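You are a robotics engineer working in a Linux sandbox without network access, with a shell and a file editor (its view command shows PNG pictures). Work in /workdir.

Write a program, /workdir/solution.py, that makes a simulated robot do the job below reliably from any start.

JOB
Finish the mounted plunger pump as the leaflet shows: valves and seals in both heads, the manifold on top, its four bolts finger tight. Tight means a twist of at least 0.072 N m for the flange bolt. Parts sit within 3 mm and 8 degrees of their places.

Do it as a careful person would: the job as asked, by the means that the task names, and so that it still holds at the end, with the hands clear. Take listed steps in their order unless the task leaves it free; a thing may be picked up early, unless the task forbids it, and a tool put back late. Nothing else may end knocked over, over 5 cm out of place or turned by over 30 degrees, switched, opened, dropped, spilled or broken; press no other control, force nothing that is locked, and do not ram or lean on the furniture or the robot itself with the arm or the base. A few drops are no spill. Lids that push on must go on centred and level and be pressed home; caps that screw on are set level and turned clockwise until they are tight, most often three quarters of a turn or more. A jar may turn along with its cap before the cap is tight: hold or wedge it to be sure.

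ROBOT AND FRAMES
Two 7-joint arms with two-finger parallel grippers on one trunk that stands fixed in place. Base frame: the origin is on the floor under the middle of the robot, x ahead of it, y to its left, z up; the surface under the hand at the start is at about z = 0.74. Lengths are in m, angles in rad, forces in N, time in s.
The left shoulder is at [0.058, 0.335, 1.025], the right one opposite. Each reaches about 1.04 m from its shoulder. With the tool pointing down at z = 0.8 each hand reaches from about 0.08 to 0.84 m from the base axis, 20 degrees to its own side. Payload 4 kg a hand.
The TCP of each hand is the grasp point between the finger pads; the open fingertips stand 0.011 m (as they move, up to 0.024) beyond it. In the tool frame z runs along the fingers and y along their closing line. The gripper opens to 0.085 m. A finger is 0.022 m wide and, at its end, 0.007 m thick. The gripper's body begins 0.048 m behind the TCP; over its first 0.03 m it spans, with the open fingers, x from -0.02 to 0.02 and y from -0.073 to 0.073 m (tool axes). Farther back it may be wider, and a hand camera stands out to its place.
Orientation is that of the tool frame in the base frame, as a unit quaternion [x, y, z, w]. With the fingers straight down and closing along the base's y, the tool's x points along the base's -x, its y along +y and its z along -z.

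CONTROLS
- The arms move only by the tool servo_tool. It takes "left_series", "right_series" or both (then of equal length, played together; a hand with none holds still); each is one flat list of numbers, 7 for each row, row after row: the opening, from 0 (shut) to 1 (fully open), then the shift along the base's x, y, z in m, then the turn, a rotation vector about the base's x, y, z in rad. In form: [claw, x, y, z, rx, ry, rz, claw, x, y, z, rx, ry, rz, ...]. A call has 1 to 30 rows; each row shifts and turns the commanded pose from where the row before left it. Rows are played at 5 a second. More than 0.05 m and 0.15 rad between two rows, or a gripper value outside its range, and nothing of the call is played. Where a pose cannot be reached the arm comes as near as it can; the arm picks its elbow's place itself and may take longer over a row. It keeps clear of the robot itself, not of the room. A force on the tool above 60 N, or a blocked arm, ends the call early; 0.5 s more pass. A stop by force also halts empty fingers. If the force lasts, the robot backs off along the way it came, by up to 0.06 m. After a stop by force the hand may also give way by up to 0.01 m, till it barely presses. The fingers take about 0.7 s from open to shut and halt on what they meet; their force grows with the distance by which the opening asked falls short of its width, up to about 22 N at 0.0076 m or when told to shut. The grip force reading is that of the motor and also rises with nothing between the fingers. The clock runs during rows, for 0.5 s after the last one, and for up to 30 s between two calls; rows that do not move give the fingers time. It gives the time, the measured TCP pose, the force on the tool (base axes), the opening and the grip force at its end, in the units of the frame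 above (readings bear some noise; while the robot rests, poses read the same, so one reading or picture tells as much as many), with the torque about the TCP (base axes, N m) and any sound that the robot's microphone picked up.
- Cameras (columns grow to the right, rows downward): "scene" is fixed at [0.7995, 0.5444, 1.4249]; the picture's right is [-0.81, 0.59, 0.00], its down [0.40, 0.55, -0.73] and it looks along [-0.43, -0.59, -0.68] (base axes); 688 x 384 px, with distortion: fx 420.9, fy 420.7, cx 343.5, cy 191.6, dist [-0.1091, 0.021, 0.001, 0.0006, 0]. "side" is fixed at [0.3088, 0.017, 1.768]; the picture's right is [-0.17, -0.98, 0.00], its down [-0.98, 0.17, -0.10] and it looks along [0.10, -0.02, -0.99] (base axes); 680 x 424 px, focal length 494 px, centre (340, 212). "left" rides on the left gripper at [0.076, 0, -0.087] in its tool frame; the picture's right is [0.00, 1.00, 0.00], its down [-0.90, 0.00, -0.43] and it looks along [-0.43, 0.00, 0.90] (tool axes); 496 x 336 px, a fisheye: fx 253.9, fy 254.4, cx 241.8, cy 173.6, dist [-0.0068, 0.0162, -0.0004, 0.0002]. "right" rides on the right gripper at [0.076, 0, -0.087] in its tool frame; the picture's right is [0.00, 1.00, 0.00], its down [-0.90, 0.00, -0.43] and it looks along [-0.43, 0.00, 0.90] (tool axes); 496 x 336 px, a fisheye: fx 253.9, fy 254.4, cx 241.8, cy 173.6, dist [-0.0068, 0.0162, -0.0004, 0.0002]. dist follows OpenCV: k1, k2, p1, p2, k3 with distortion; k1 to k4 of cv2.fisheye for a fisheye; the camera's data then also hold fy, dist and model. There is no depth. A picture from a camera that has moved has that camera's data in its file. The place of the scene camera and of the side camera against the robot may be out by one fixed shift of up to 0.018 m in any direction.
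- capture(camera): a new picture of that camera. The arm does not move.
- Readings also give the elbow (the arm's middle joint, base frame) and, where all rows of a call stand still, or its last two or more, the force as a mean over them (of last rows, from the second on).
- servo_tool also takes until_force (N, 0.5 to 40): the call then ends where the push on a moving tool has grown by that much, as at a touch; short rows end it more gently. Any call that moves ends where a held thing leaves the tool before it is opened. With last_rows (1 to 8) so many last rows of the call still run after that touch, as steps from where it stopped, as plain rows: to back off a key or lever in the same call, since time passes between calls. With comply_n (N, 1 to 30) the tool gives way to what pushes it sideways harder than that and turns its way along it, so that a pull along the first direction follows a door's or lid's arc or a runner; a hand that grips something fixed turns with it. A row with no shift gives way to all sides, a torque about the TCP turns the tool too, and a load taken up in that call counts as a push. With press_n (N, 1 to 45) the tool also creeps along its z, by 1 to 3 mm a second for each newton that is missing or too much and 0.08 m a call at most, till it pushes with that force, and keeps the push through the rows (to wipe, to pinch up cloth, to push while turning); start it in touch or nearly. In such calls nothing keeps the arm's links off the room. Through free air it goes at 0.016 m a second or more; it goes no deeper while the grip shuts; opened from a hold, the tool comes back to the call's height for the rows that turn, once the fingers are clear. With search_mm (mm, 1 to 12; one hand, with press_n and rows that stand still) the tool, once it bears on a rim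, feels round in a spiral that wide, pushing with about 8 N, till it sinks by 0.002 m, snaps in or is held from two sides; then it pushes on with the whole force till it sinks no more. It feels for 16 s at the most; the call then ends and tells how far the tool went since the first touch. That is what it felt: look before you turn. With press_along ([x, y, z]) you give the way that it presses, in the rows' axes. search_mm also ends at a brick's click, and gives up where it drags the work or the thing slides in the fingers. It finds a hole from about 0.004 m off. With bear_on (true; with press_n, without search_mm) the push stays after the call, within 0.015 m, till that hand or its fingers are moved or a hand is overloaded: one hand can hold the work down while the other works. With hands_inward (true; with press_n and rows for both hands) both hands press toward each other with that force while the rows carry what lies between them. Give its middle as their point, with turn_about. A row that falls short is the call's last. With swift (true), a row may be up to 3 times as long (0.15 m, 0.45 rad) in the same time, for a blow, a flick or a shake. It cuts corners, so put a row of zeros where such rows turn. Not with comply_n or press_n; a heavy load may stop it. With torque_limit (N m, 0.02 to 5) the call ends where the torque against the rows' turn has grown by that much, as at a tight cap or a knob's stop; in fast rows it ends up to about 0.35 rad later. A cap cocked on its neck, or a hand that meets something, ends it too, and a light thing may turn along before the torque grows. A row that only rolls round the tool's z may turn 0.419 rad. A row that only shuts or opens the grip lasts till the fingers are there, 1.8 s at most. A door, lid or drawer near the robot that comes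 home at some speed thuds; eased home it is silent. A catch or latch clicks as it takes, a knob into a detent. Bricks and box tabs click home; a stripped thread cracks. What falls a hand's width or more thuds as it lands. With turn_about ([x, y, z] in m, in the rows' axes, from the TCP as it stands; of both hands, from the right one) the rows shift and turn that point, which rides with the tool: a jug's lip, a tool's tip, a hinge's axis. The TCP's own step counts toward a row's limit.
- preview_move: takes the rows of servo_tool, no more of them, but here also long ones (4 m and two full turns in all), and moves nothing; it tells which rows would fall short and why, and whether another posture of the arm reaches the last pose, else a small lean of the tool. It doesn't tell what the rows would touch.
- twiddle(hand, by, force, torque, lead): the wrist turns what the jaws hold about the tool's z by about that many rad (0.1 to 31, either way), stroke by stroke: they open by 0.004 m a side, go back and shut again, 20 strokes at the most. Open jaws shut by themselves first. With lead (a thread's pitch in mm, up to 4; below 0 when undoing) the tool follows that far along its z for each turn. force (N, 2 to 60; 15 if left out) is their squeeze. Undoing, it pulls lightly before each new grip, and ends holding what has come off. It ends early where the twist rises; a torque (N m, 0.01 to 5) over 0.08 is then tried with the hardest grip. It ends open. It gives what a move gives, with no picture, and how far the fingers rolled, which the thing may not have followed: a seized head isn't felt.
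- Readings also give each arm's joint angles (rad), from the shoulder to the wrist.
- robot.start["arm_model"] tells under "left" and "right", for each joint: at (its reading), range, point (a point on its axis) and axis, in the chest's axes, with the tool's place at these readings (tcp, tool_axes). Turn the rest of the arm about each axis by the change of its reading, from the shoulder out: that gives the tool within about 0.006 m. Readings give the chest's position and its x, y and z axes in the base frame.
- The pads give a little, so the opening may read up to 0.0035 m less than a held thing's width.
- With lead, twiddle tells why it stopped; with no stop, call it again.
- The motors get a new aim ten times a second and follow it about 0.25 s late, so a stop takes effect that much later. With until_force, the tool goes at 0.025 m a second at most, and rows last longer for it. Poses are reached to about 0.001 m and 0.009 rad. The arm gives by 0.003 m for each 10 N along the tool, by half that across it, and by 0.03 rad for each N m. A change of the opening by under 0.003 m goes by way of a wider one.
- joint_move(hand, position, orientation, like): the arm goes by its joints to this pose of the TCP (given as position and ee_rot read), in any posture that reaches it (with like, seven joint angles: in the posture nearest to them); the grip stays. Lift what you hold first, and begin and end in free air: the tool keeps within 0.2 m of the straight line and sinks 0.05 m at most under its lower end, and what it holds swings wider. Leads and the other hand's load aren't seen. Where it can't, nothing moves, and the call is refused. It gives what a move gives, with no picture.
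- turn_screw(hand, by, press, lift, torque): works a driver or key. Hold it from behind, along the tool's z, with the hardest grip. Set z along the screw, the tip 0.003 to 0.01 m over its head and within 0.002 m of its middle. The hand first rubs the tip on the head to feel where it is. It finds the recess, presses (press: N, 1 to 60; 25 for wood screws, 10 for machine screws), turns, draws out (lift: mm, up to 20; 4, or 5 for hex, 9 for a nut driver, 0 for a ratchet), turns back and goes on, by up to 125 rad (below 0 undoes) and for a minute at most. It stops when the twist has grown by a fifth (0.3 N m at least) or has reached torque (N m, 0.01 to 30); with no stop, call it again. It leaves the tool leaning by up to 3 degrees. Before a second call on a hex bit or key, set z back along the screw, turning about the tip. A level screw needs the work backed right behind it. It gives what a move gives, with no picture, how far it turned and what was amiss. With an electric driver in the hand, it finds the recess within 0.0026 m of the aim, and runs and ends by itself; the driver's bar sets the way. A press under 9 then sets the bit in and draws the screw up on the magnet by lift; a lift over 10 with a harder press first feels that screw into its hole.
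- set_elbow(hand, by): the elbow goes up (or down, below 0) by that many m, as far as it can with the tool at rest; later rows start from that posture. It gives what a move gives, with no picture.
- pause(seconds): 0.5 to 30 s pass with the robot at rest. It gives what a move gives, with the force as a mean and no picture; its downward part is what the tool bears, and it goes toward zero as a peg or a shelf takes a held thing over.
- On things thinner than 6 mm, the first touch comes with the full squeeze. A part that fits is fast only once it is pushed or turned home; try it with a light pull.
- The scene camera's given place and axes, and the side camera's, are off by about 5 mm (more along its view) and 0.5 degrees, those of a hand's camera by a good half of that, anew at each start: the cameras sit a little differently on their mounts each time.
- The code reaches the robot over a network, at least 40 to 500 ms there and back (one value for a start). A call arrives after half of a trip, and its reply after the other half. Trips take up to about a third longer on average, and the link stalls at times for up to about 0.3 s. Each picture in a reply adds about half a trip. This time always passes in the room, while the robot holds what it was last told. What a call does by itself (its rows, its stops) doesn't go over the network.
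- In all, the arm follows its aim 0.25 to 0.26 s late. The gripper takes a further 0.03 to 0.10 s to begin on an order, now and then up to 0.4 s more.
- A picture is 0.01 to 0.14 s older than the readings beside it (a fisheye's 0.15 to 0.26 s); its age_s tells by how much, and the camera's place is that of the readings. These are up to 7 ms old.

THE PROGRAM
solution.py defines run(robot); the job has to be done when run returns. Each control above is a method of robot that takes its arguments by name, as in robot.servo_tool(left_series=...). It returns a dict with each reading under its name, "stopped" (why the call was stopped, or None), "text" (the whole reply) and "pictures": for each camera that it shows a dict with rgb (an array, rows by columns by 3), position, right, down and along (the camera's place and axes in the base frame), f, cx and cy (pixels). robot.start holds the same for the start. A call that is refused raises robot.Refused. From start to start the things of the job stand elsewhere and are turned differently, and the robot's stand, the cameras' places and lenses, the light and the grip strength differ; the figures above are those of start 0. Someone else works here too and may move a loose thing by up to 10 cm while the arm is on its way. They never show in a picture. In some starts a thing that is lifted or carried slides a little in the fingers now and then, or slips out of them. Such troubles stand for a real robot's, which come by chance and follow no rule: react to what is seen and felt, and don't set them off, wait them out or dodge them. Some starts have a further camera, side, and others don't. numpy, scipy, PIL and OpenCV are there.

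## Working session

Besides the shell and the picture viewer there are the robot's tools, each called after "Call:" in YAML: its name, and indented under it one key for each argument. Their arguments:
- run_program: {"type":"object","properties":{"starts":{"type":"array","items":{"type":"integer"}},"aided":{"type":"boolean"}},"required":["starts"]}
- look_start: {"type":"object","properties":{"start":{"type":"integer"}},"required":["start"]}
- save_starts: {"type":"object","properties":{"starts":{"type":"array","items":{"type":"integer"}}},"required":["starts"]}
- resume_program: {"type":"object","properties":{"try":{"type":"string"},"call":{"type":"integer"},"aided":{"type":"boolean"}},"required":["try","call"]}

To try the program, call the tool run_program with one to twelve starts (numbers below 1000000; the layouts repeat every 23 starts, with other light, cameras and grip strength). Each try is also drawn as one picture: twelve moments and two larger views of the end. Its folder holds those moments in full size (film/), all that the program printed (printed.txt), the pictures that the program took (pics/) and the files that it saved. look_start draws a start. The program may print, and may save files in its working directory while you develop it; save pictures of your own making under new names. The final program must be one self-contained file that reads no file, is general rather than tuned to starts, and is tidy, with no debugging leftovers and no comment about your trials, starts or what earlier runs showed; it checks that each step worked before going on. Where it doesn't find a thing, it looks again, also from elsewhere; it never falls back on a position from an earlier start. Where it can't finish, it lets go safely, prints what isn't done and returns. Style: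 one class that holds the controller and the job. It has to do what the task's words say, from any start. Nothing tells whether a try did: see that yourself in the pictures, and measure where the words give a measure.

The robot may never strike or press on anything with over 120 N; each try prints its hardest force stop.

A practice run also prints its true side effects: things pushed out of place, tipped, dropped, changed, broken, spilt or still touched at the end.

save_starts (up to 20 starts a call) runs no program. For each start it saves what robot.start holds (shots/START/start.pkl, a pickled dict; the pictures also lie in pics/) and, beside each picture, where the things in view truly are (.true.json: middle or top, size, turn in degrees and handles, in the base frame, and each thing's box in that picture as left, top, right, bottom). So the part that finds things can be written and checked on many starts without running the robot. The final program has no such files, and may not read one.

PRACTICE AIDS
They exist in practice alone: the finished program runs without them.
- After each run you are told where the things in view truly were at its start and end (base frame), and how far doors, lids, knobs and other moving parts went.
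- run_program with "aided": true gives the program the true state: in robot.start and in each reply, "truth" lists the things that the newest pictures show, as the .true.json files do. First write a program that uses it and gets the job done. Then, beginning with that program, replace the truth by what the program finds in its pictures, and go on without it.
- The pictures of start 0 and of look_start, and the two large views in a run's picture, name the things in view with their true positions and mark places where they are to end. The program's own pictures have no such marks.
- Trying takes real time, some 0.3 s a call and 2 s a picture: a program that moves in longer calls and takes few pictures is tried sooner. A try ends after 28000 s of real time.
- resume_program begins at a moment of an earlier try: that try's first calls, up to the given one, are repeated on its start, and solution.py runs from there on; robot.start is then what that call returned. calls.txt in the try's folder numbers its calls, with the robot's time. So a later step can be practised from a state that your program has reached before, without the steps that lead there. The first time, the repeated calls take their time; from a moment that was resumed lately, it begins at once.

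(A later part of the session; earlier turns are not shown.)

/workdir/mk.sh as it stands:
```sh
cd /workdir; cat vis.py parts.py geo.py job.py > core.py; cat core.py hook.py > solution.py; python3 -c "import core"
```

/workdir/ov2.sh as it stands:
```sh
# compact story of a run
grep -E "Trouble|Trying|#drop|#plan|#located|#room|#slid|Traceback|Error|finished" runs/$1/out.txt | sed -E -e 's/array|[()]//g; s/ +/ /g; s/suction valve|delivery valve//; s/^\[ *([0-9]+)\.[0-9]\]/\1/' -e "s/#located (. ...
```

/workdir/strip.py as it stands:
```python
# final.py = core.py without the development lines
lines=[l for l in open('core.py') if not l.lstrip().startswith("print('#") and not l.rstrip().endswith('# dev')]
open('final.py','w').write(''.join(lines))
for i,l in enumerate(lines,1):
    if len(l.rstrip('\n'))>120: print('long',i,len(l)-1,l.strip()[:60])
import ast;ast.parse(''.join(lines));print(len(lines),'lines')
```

Call:
run_program:
  starts: [526,527,528,530,531,532,540,543,546,547]

```text
start 526: the program ran to its end; ended at 1021 s after 433 calls; force stops 0; side effects: none; picture: runs/032_start526/film.png
truly, at the start (base frame, m): blue suction valve middle [0.399, 0.356, 0.75], turned 66.0 degrees; white delivery valve middle [0.418, 0.24, 0.75], turned -60.0 degrees; black port seal middle [0.555, 0.345, 0.753], turned -91.0 degrees; blue suction valve middle [0.487, 0.243, 0.75], turned -134.0 degrees; white delivery valve middle [0.35, 0.344, 0.75], turned -86.0 degrees; black port seal middle [0.556, 0.391, 0.753], turned -91.0 degrees; delivery manifold middle [0.352, 0.135, 0.764], turned -91.0 degrees; flange bolt middle [0.485, -0.03, 0.761], turned -171.0 degrees; flange bolt middle [0.42, -0.142, 0.761], turned -121.0 degrees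; flange bolt middle [0.38, -0.123, 0.761], turned -5.0 degrees; flange bolt middle [0.44, -0.105, 0.761], turned 155.0 degrees; red valve dish middle [0.515, 0.369, 0.746], turned -91.0 degrees; drilled bolt block middle [0.505, -0.2, 0.754], turned -90.0 degrees; pump leaflet middle [0.77, 0.203, 0.873], turned -76.0 degrees
truly, at the end (base frame, m): blue suction valve middle [0.575, -0.021, 0.803], turned 63.0 degrees; white delivery valve middle [0.575, -0.021, 0.822], turned -51.0 degrees; black port seal middle [0.575, -0.021, 0.823], turned -89.0 degrees; blue suction valve middle [0.575, 0.221, 0.803], turned -135.0 degrees; white delivery valve middle [0.575, 0.221, 0.822], turned -92.0 degrees; black port seal middle [0.575, 0.221, 0.823], turned -90.0 degrees; delivery manifold middle [0.575, 0.083, 0.845], turned -90.0 degrees; flange bolt middle [0.548, 0.221, 0.833], turned 167.0 degrees; flange bolt middle [0.602, -0.021, 0.833], turned -143.0 degrees; flange bolt middle [0.602, 0.221, 0.833], turned -20.0 degrees; flange bolt middle [0.548, -0.021, 0.833], turned 113.0 degrees; red valve dish middle [0.516, 0.369, 0.746], turned -91.0 degrees; drilled bolt block middle [0.505, -0.2, 0.754], turned -90.0 degrees
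[ 1015.9] The pump is finished.

start 527: the program ran to its end; ended at 1162 s after 503 calls; force stops 0; side effects: none; picture: runs/032_start527/film.png
truly, at the start (base frame, m): blue suction valve middle [0.413, -0.079, 0.75], turned -158.0 degrees; white delivery valve middle [0.359, 0.138, 0.75], turned 3.0 degrees; black port seal middle [0.529, 0.114, 0.753], turned -87.0 degrees; blue suction valve middle [0.706, 0.071, 0.75], turned -45.0 degrees; white delivery valve middle [0.363, 0.214, 0.75], turned -48.0 degrees; black port seal middle [0.527, 0.16, 0.753], turned -87.0 degrees; delivery manifold middle [0.345, -0.092, 0.764], turned -90.0 degrees; flange bolt middle [0.541, -0.26, 0.761], turned -35.0 degrees; flange bolt middle [0.429, -0.447, 0.761], turned 173.0 degrees; flange bolt middle [0.625, -0.299, 0.761], turned -148.0 degrees; flange bolt middle [0.431, -0.273, 0.761], turned 9.0 degrees; red valve dish middle [0.488, 0.135, 0.746], turned -87.0 degrees; drilled bolt block middle [0.505, -0.4, 0.754], turned -90.0 degrees; pump leaflet middle [0.764, -0.201, 0.873], turned -93.0 degrees
truly, at the end (base frame, m): blue suction valve middle [0.575, -0.221, 0.803], turned -154.0 degrees; white delivery valve middle [0.575, -0.221, 0.822], turned 17.0 degrees; black port seal middle [0.575, -0.221, 0.823], turned -80.0 degrees; blue suction valve middle [0.575, 0.021, 0.803], turned -39.0 degrees; white delivery valve middle [0.575, 0.021, 0.822], turned -78.0 degrees; black port seal middle [0.574, 0.021, 0.823], turned -81.0 degrees; delivery manifold middle [0.574, -0.118, 0.845], turned -90.0 degrees; flange bolt middle [0.548, 0.021, 0.833], turned -60.0 degrees; flange bolt middle [0.548, -0.221, 0.833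], turned 148.0 degrees; flange bolt middle [0.602, 0.021, 0.833], turned -177.0 degrees; flange bolt middle [0.602, -0.221, 0.833], turned -25.0 degrees; drilled bolt block middle [0.505, -0.4, 0.754], turned -90.0 degrees; red valve dish middle [0.488, 0.135, 0.746], turned -87.0 degrees
[ 1156.3] The pump is finished.

start 528: the program ran to its end; ended at 1036 s after 437 calls; force stops 0; side effects: none; picture: runs/032_start528/film.png
truly, at the start (base frame, m): blue suction valve middle [0.755, 0.428, 0.75], turned 129.0 degrees; white delivery valve middle [0.42, 0.369, 0.753], turned -48.0 degrees; black port seal middle [0.502, 0.377, 0.753], turned -92.0 degrees; blue suction valve middle [0.462, 0.225, 0.75], turned -149.0 degrees; white delivery valve middle [0.515, 0.184, 0.75], turned 18.0 degrees; black port seal middle [0.503, 0.423, 0.753], turned -92.0 degrees; delivery manifold middle [0.391, 0.114, 0.764], turned -90.0 degrees; flange bolt middle [0.611, -0.103, 0.761], turned 76.0 degrees; flange bolt middle [0.457, -0.14, 0.761], turned 142.0 degrees; flange bolt middle [0.593, -0.322, 0.761], turned -125.0 degrees; flange bolt middle [0.478, -0.079, 0.761], turned -101.0 degrees; drilled bolt block middle [0.555, -0.2, 0.754], turned -90.0 degrees; red valve dish middle [0.463, 0.401, 0.746], turned -92.0 degrees
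truly, at the end (base frame, m): blue suction valve middle [0.625, 0.221, 0.803], turned 132.0 degrees; white delivery valve middle [0.625, 0.221, 0.822], turned -41.0 degrees; black port seal middle [0.625, 0.222, 0.823], turned -85.0 degrees; blue suction valve middle [0.625, -0.021, 0.803], turned -149.0 degrees; white delivery valve middle [0.625, -0.021, 0.822], turned 58.0 degrees; black port seal middle [0.625, -0.02, 0.823], turned -90.0 degrees; delivery manifold middle [0.625, 0.083, 0.845], turned -90.0 degrees; flange bolt middle [0.598, 0.221, 0.833], turned 60.0 degrees; flange bolt middle [0.652, 0.221, 0.833], turned 121.0 degrees; flange bolt middle [0.652, -0.021, 0.833], turned -140.0 degrees; flange bolt middle [0.598, -0.021, 0.833], turned -121.0 degrees; red valve dish middle [0.463, 0.401, 0.746], turned -92.0 degrees; drilled bolt block middle [0.555, -0.2, 0.754], turned -90.0 degrees
[ 1031.4] The pump is finished.

start 530: the program ran to its end; ended at 1257 s after 501 calls; force stops 0; side effects: none; picture: runs/032_start530/film.png
truly, at the start (base frame, m): blue suction valve middle [0.772, 0.237, 0.75], turned -48.0 degrees; white delivery valve middle [0.787, 0.336, 0.75], turned 95.0 degrees; black port seal middle [0.592, 0.308, 0.753], turned -75.0 degrees; blue suction valve middle [0.409, 0.047, 0.75], turned -2.0 degrees; white delivery valve middle [0.563, -0.063, 0.75], turned -93.0 degrees; black port seal middle [0.58, 0.353, 0.753], turned -75.0 degrees; delivery manifold middle [0.488, -0.001, 0.764], turned -91.0 degrees; flange bolt middle [0.555, -0.187, 0.761], turned 48.0 degrees; flange bolt middle [0.417, -0.058, 0.761], turned -97.0 degrees; flange bolt middle [0.612, -0.181, 0.761], turned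 -111.0 degrees; flange bolt middle [0.571, -0.101, 0.761], turned -90.0 degrees; red valve dish middle [0.548, 0.32, 0.746], turned -75.0 degrees; drilled bolt block middle [0.605, -0.3, 0.754], turned -90.0 degrees
truly, at the end (base frame, m): blue suction valve middle [0.675, 0.121, 0.803], turned -50.0 degrees; white delivery valve middle [0.675, -0.121, 0.822], turned 110.0 degrees; black port seal middle [0.675, -0.121, 0.823], turned -77.0 degrees; blue suction valve middle [0.675, -0.121, 0.803], turned 6.0 degrees; white delivery valve middle [0.675, 0.121, 0.822], turned -105.0 degrees; black port seal middle [0.675, 0.121, 0.823], turned -76.0 degrees; delivery manifold middle [0.675, -0.018, 0.845], turned -90.0 degrees; flange bolt middle [0.702, -0.121, 0.833], turned 12.0 degrees; flange bolt middle [0.648, -0.121, 0.833], turned -131.0 degrees; flange bolt middle [0.702, 0.121, 0.833], turned -147.0 degrees; flange bolt middle [0.648, 0.121, 0.833], turned -88.0 degrees; red valve dish middle [0.548, 0.32, 0.746], turned -75.0 degrees; drilled bolt block middle [0.605, -0.3, 0.754], turned -90.0 degrees
[ 1251.7] The pump is finished.

start 531: the program ran to its end; ended at 1132 s after 454 calls; force stops 0; side effects: none; picture: runs/032_start531/film.png
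truly, at the start (base frame, m): blue suction valve middle [0.628, 0.112, 0.75], turned -169.0 degrees; white delivery valve middle [0.508, 0.217, 0.75], turned -25.0 degrees; black port seal middle [0.672, 0.246, 0.753], turned -101.0 degrees; blue suction valve middle [0.525, 0.015, 0.75], turned 45.0 degrees; white delivery valve middle [0.551, 0.083, 0.75], turned -24.0 degrees; black port seal middle [0.68, 0.291, 0.753], turned -101.0 degrees; delivery manifold middle [0.408, -0.111, 0.764], turned 80.0 degrees; flange bolt middle [0.724, -0.328, 0.761], turned 110.0 degrees; flange bolt middle [0.593, -0.234, 0.761], turned 152.0 degrees; flange bolt middle [0.627, -0.234, 0.761], turned -97.0 degrees; flange bolt middle [0.411, -0.321, 0.761], turned 61.0 degrees; drilled bolt block middle [0.555, -0.35, 0.754], turned -90.0 degrees; red valve dish middle [0.637, 0.276, 0.746], turned -101.0 degrees
truly, at the end (base frame, m): blue suction valve middle [0.625, 0.071, 0.803], turned -173.0 degrees; white delivery valve middle [0.625, 0.071, 0.822], turned -26.0 degrees; black port seal middle [0.625, -0.171, 0.823], turned -103.0 degrees; blue suction valve middle [0.625, -0.171, 0.803], turned 46.0 degrees; white delivery valve middle [0.625, -0.171, 0.822], turned -29.0 degrees; delivery manifold middle [0.625, -0.067, 0.845], turned -90.0 degrees; flange bolt middle [0.652, 0.071, 0.833], turned -172.0 degrees; flange bolt middle [0.598, 0.071, 0.833], turned 127.0 degrees; flange bolt middle [0.598, -0.171, 0.833], turned -129.0 degrees; flange bolt middle [0.652, -0.171, 0.833], turned 37.0 degrees; drilled bolt block middle [0.556, -0.35, 0.754], turned -91.0 degrees; red valve dish middle [0.637, 0.276, 0.746], turned -101.0 degrees
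[ 1125.9] The pump is finished.

start 532: the program ran to its end; ended at 1314 s after 527 calls; force stops 0; side effects: none; picture: runs/032_start532/film.png
truly, at the start (base frame, m): blue suction valve middle [0.273, 0.634, 0.75], turned -33.0 degrees; white delivery valve middle [0.266, 0.559, 0.75], turned -122.0 degrees; black port seal middle [0.486, 0.632, 0.753], turned -87.0 degrees; blue suction valve middle [0.519, 0.525, 0.75], turned 0.0 degrees; white delivery valve middle [0.616, 0.597, 0.75], turned 105.0 degrees; black port seal middle [0.484, 0.678, 0.753], turned -87.0 degrees; delivery manifold middle [0.343, 0.33, 0.764], turned -103.0 degrees; flange bolt middle [0.371, 0.019, 0.761], turned -166.0 degrees; flange bolt middle [0.602, 0.041, 0.761], turned -55.0 degrees; flange bolt middle [0.566, 0.136, 0.761], turned 158.0 degrees; flange bolt middle [0.467, 0.215, 0.761], turned 124.0 degrees; drilled bolt block middle [0.455, 0.05, 0.754], turned -90.0 degrees; red valve dish middle [0.446, 0.653, 0.746], turned -87.0 degrees
truly, at the end (base frame, m): blue suction valve middle [0.525, 0.471, 0.803], turned 126.0 degrees; white delivery valve middle [0.525, 0.229, 0.822], turned -123.0 degrees; black port seal middle [0.525, 0.471, 0.823], turned -89.0 degrees; blue suction valve middle [0.525, 0.229, 0.803], turned 15.0 degrees; white delivery valve middle [0.525, 0.471, 0.822], turned 104.0 degrees; black port seal middle [0.525, 0.229, 0.823], turned -85.0 degrees; delivery manifold middle [0.525, 0.332, 0.845], turned -90.0 degrees; flange bolt middle [0.552, 0.471, 0.833], turned 169.0 degrees; flange bolt middle [0.552, 0.229, 0.833], turned -81.0 degrees; flange bolt middle [0.498, 0.229, 0.833], turned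 140.0 degrees; flange bolt middle [0.498, 0.471, 0.833], turned 73.0 degrees; red valve dish middle [0.445, 0.653, 0.746], turned -87.0 degrees
[ 1308.7] The pump is finished.

start 540: the program ran to its end; ended at 1199 s after 480 calls; force stops 0; side effects: none; picture: runs/032_start540/film.png
truly, at the start (base frame, m): blue suction valve middle [0.301, 0.281, 0.75], turned 38.0 degrees; white delivery valve middle [0.405, 0.249, 0.753], turned 46.0 degrees; black port seal middle [0.485, 0.167, 0.753], turned -90.0 degrees; blue suction valve middle [0.281, 0.055, 0.75], turned 92.0 degrees; white delivery valve middle [0.63, 0.285, 0.75], turned -9.0 degrees; black port seal middle [0.485, 0.213, 0.753], turned -90.0 degrees; delivery manifold middle [0.355, -0.104, 0.764], turned -92.0 degrees; flange bolt middle [0.353, -0.417, 0.761], turned 109.0 degrees; flange bolt middle [0.414, -0.305, 0.761], turned 160.0 degrees; flange bolt middle [0.576, -0.224, 0.761], turned 93.0 degrees; flange bolt middle [0.463, -0.312, 0.761], turned 105.0 degrees; drilled bolt block middle [0.455, -0.4, 0.754], turned -90.0 degrees; red valve dish middle [0.445, 0.19, 0.746], turned -90.0 degrees; pump leaflet middle [0.753, -0.076, 0.873], turned -81.0 degrees
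truly, at the end (base frame, m): blue suction valve middle [0.525, 0.021, 0.803], turned 38.0 degrees; white delivery valve middle [0.525, 0.021, 0.822], turned 46.0 degrees; black port seal middle [0.525, -0.221, 0.823], turned -87.0 degrees; blue suction valve middle [0.525, -0.221, 0.803], turned 86.0 degrees; white delivery valve middle [0.525, -0.221, 0.822], turned 45.0 degrees; black port seal middle [0.524, 0.021, 0.823], turned -90.0 degrees; delivery manifold middle [0.525, -0.117, 0.845], turned -90.0 degrees; flange bolt middle [0.498, -0.221, 0.833], turned 78.0 degrees; flange bolt middle [0.552, -0.221, 0.833], turned 137.0 degrees; flange bolt middle [0.498, 0.021, 0.833], turned 78.0 degrees; flange bolt middle [0.552, 0.021, 0.833], turned 89.0 degrees; drilled bolt block middle [0.455, -0.4, 0.754], turned -90.0 degrees; red valve dish middle [0.444, 0.191, 0.746], turned -90.0 degrees
[ 1192.7] The pump is finished.

start 543: the program ran to its end; ended at 1080 s after 457 calls; force stops 0; side effects: none; picture: runs/032_start543/film.png
truly, at the start (base frame, m): blue suction valve middle [0.404, 0.152, 0.75], turned -95.0 degrees; white delivery valve middle [0.757, 0.314, 0.75], turned -154.0 degrees; black port seal middle [0.513, 0.341, 0.753], turned -104.0 degrees; blue suction valve middle [0.716, 0.21, 0.75], turned 106.0 degrees; white delivery valve middle [0.612, 0.252, 0.75], turned -33.0 degrees; black port seal middle [0.524, 0.386, 0.753], turned -104.0 degrees; delivery manifold middle [0.568, -0.085, 0.764], turned -171.0 degrees; flange bolt middle [0.476, -0.216, 0.761], turned -45.0 degrees; flange bolt middle [0.75, -0.207, 0.761], turned 17.0 degrees; flange bolt middle [0.456, -0.325, 0.761], turned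 -129.0 degrees; flange bolt middle [0.462, -0.277, 0.761], turned 4.0 degrees; red valve dish middle [0.48, 0.373, 0.746], turned -104.0 degrees; drilled bolt block middle [0.555, -0.25, 0.754], turned -90.0 degrees
truly, at the end (base frame, m): blue suction valve middle [0.625, -0.071, 0.803], turned -105.0 degrees; white delivery valve middle [0.625, 0.171, 0.822], turned -124.0 degrees; black port seal middle [0.625, -0.071, 0.823], turned -105.0 degrees; blue suction valve middle [0.625, 0.171, 0.803], turned 97.0 degrees; white delivery valve middle [0.625, -0.071, 0.822], turned -31.0 degrees; black port seal middle [0.625, 0.171, 0.823], turned -102.0 degrees; delivery manifold middle [0.624, 0.033, 0.845], turned -90.0 degrees; flange bolt middle [0.598, -0.071, 0.833], turned -62.0 degrees; flange bolt middle [0.652, 0.171, 0.833], turned -10.0 degrees; flange bolt middle [0.652, -0.071, 0.833], turned -152.0 degrees; flange bolt middle [0.598, 0.171, 0.833], turned -15.0 degrees; red valve dish middle [0.48, 0.373, 0.746], turned -104.0 degrees; drilled bolt block middle [0.555, -0.25, 0.754], turned -90.0 degrees
[ 1075.0] The pump is finished.

start 546: the program ran to its end; ended at 1436 s after 580 calls; force stops 0; side effects: none; picture: runs/032_start546/film.png
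truly, at the start (base frame, m): blue suction valve middle [0.686, 0.252, 0.75], turned -103.0 degrees; white delivery valve middle [0.385, 0.399, 0.75], turned -83.0 degrees; black port seal middle [0.602, 0.365, 0.753], turned -81.0 degrees; blue suction valve middle [0.472, 0.503, 0.75], turned 1.0 degrees; white delivery valve middle [0.523, 0.439, 0.753], turned -123.0 degrees; black port seal middle [0.595, 0.41, 0.753], turned -81.0 degrees; delivery manifold middle [0.468, 0.095, 0.764], turned 119.0 degrees; flange bolt middle [0.463, -0.105, 0.761], turned 84.0 degrees; flange bolt middle [0.571, -0.114, 0.761], turned -95.0 degrees; flange bolt middle [0.679, 0.013, 0.761], turned -156.0 degrees; flange bolt middle [0.578, -0.318, 0.761], turned 60.0 degrees; drilled bolt block middle [0.555, -0.2, 0.754], turned -90.0 degrees; red valve dish middle [0.559, 0.381, 0.746], turned -81.0 degrees
truly, at the end (base frame, m): blue suction valve middle [0.625, 0.221, 0.803], turned -100.0 degrees; white delivery valve middle [0.625, -0.021, 0.822], turned -83.0 degrees; blue suction valve middle [0.625, -0.02, 0.803], turned -5.0 degrees; white delivery valve middle [0.625, 0.221, 0.822], turned -124.0 degrees; delivery manifold middle [0.625, 0.083, 0.845], turned -90.0 degrees; flange bolt middle [0.598, -0.021, 0.833], turned 67.0 degrees; flange bolt middle [0.652, 0.221, 0.833], turned -124.0 degrees; flange bolt middle [0.652, -0.021, 0.833], turned -178.0 degrees; flange bolt middle [0.598, 0.221, 0.833], turned -21.0 degrees; red valve dish middle [0.561, 0.379, 0.746], turned -81.0 degrees; drilled bolt block middle [0.556, -0.199, 0.754], turned -90.0 degrees
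[ 1431.1] The pump is finished.

start 547: the program ran to its end; ended at 1111 s after 490 calls; force stops 0; side effects: none; picture: runs/032_start547/film.png
truly, at the start (base frame, m): blue suction valve middle [0.366, 0.229, 0.75], turned -160.0 degrees; white delivery valve middle [0.494, 0.116, 0.75], turned -32.0 degrees; black port seal middle [0.517, 0.222, 0.753], turned -110.0 degrees; blue suction valve middle [0.626, 0.191, 0.75], turned -71.0 degrees; white delivery valve middle [0.758, 0.299, 0.75], turned 157.0 degrees; black port seal middle [0.533, 0.265, 0.753], turned -110.0 degrees; delivery manifold middle [0.408, -0.117, 0.764], turned -87.0 degrees; flange bolt middle [0.656, -0.25, 0.761], turned 31.0 degrees; flange bolt middle [0.529, -0.175, 0.761], turned 77.0 degrees; flange bolt middle [0.488, -0.477, 0.761], turned -123.0 degrees; flange bolt middle [0.619, -0.225, 0.761], turned 151.0 degrees; red valve dish middle [0.488, 0.257, 0.746], turned -110.0 degrees; drilled bolt block middle [0.555, -0.35, 0.754], turned -90.0 degrees
truly, at the end (base frame, m): blue suction valve middle [0.625, -0.171, 0.803], turned -106.0 degrees; blue suction valve middle [0.625, 0.071, 0.803], turned -66.0 degrees; white delivery valve middle [0.625, 0.071, 0.822], turned 156.0 degrees; black port seal middle [0.624, 0.071, 0.823], turned -110.0 degrees; delivery manifold middle [0.625, -0.067, 0.845], turned -90.0 degrees; flange bolt middle [0.652, 0.071, 0.833], turned -104.0 degrees; flange bolt middle [0.598, 0.071, 0.833], turned 29.0 degrees; flange bolt middle [0.652, -0.171, 0.833], turned -143.0 degrees; flange bolt middle [0.598, -0.171, 0.833], turned 128.0 degrees; drilled bolt block middle [0.555, -0.35, 0.754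], turned -91.0 degrees; red valve dish middle [0.488, 0.257, 0.746], turned -110.0 degrees
[ 1105.3] The pump is finished.
```

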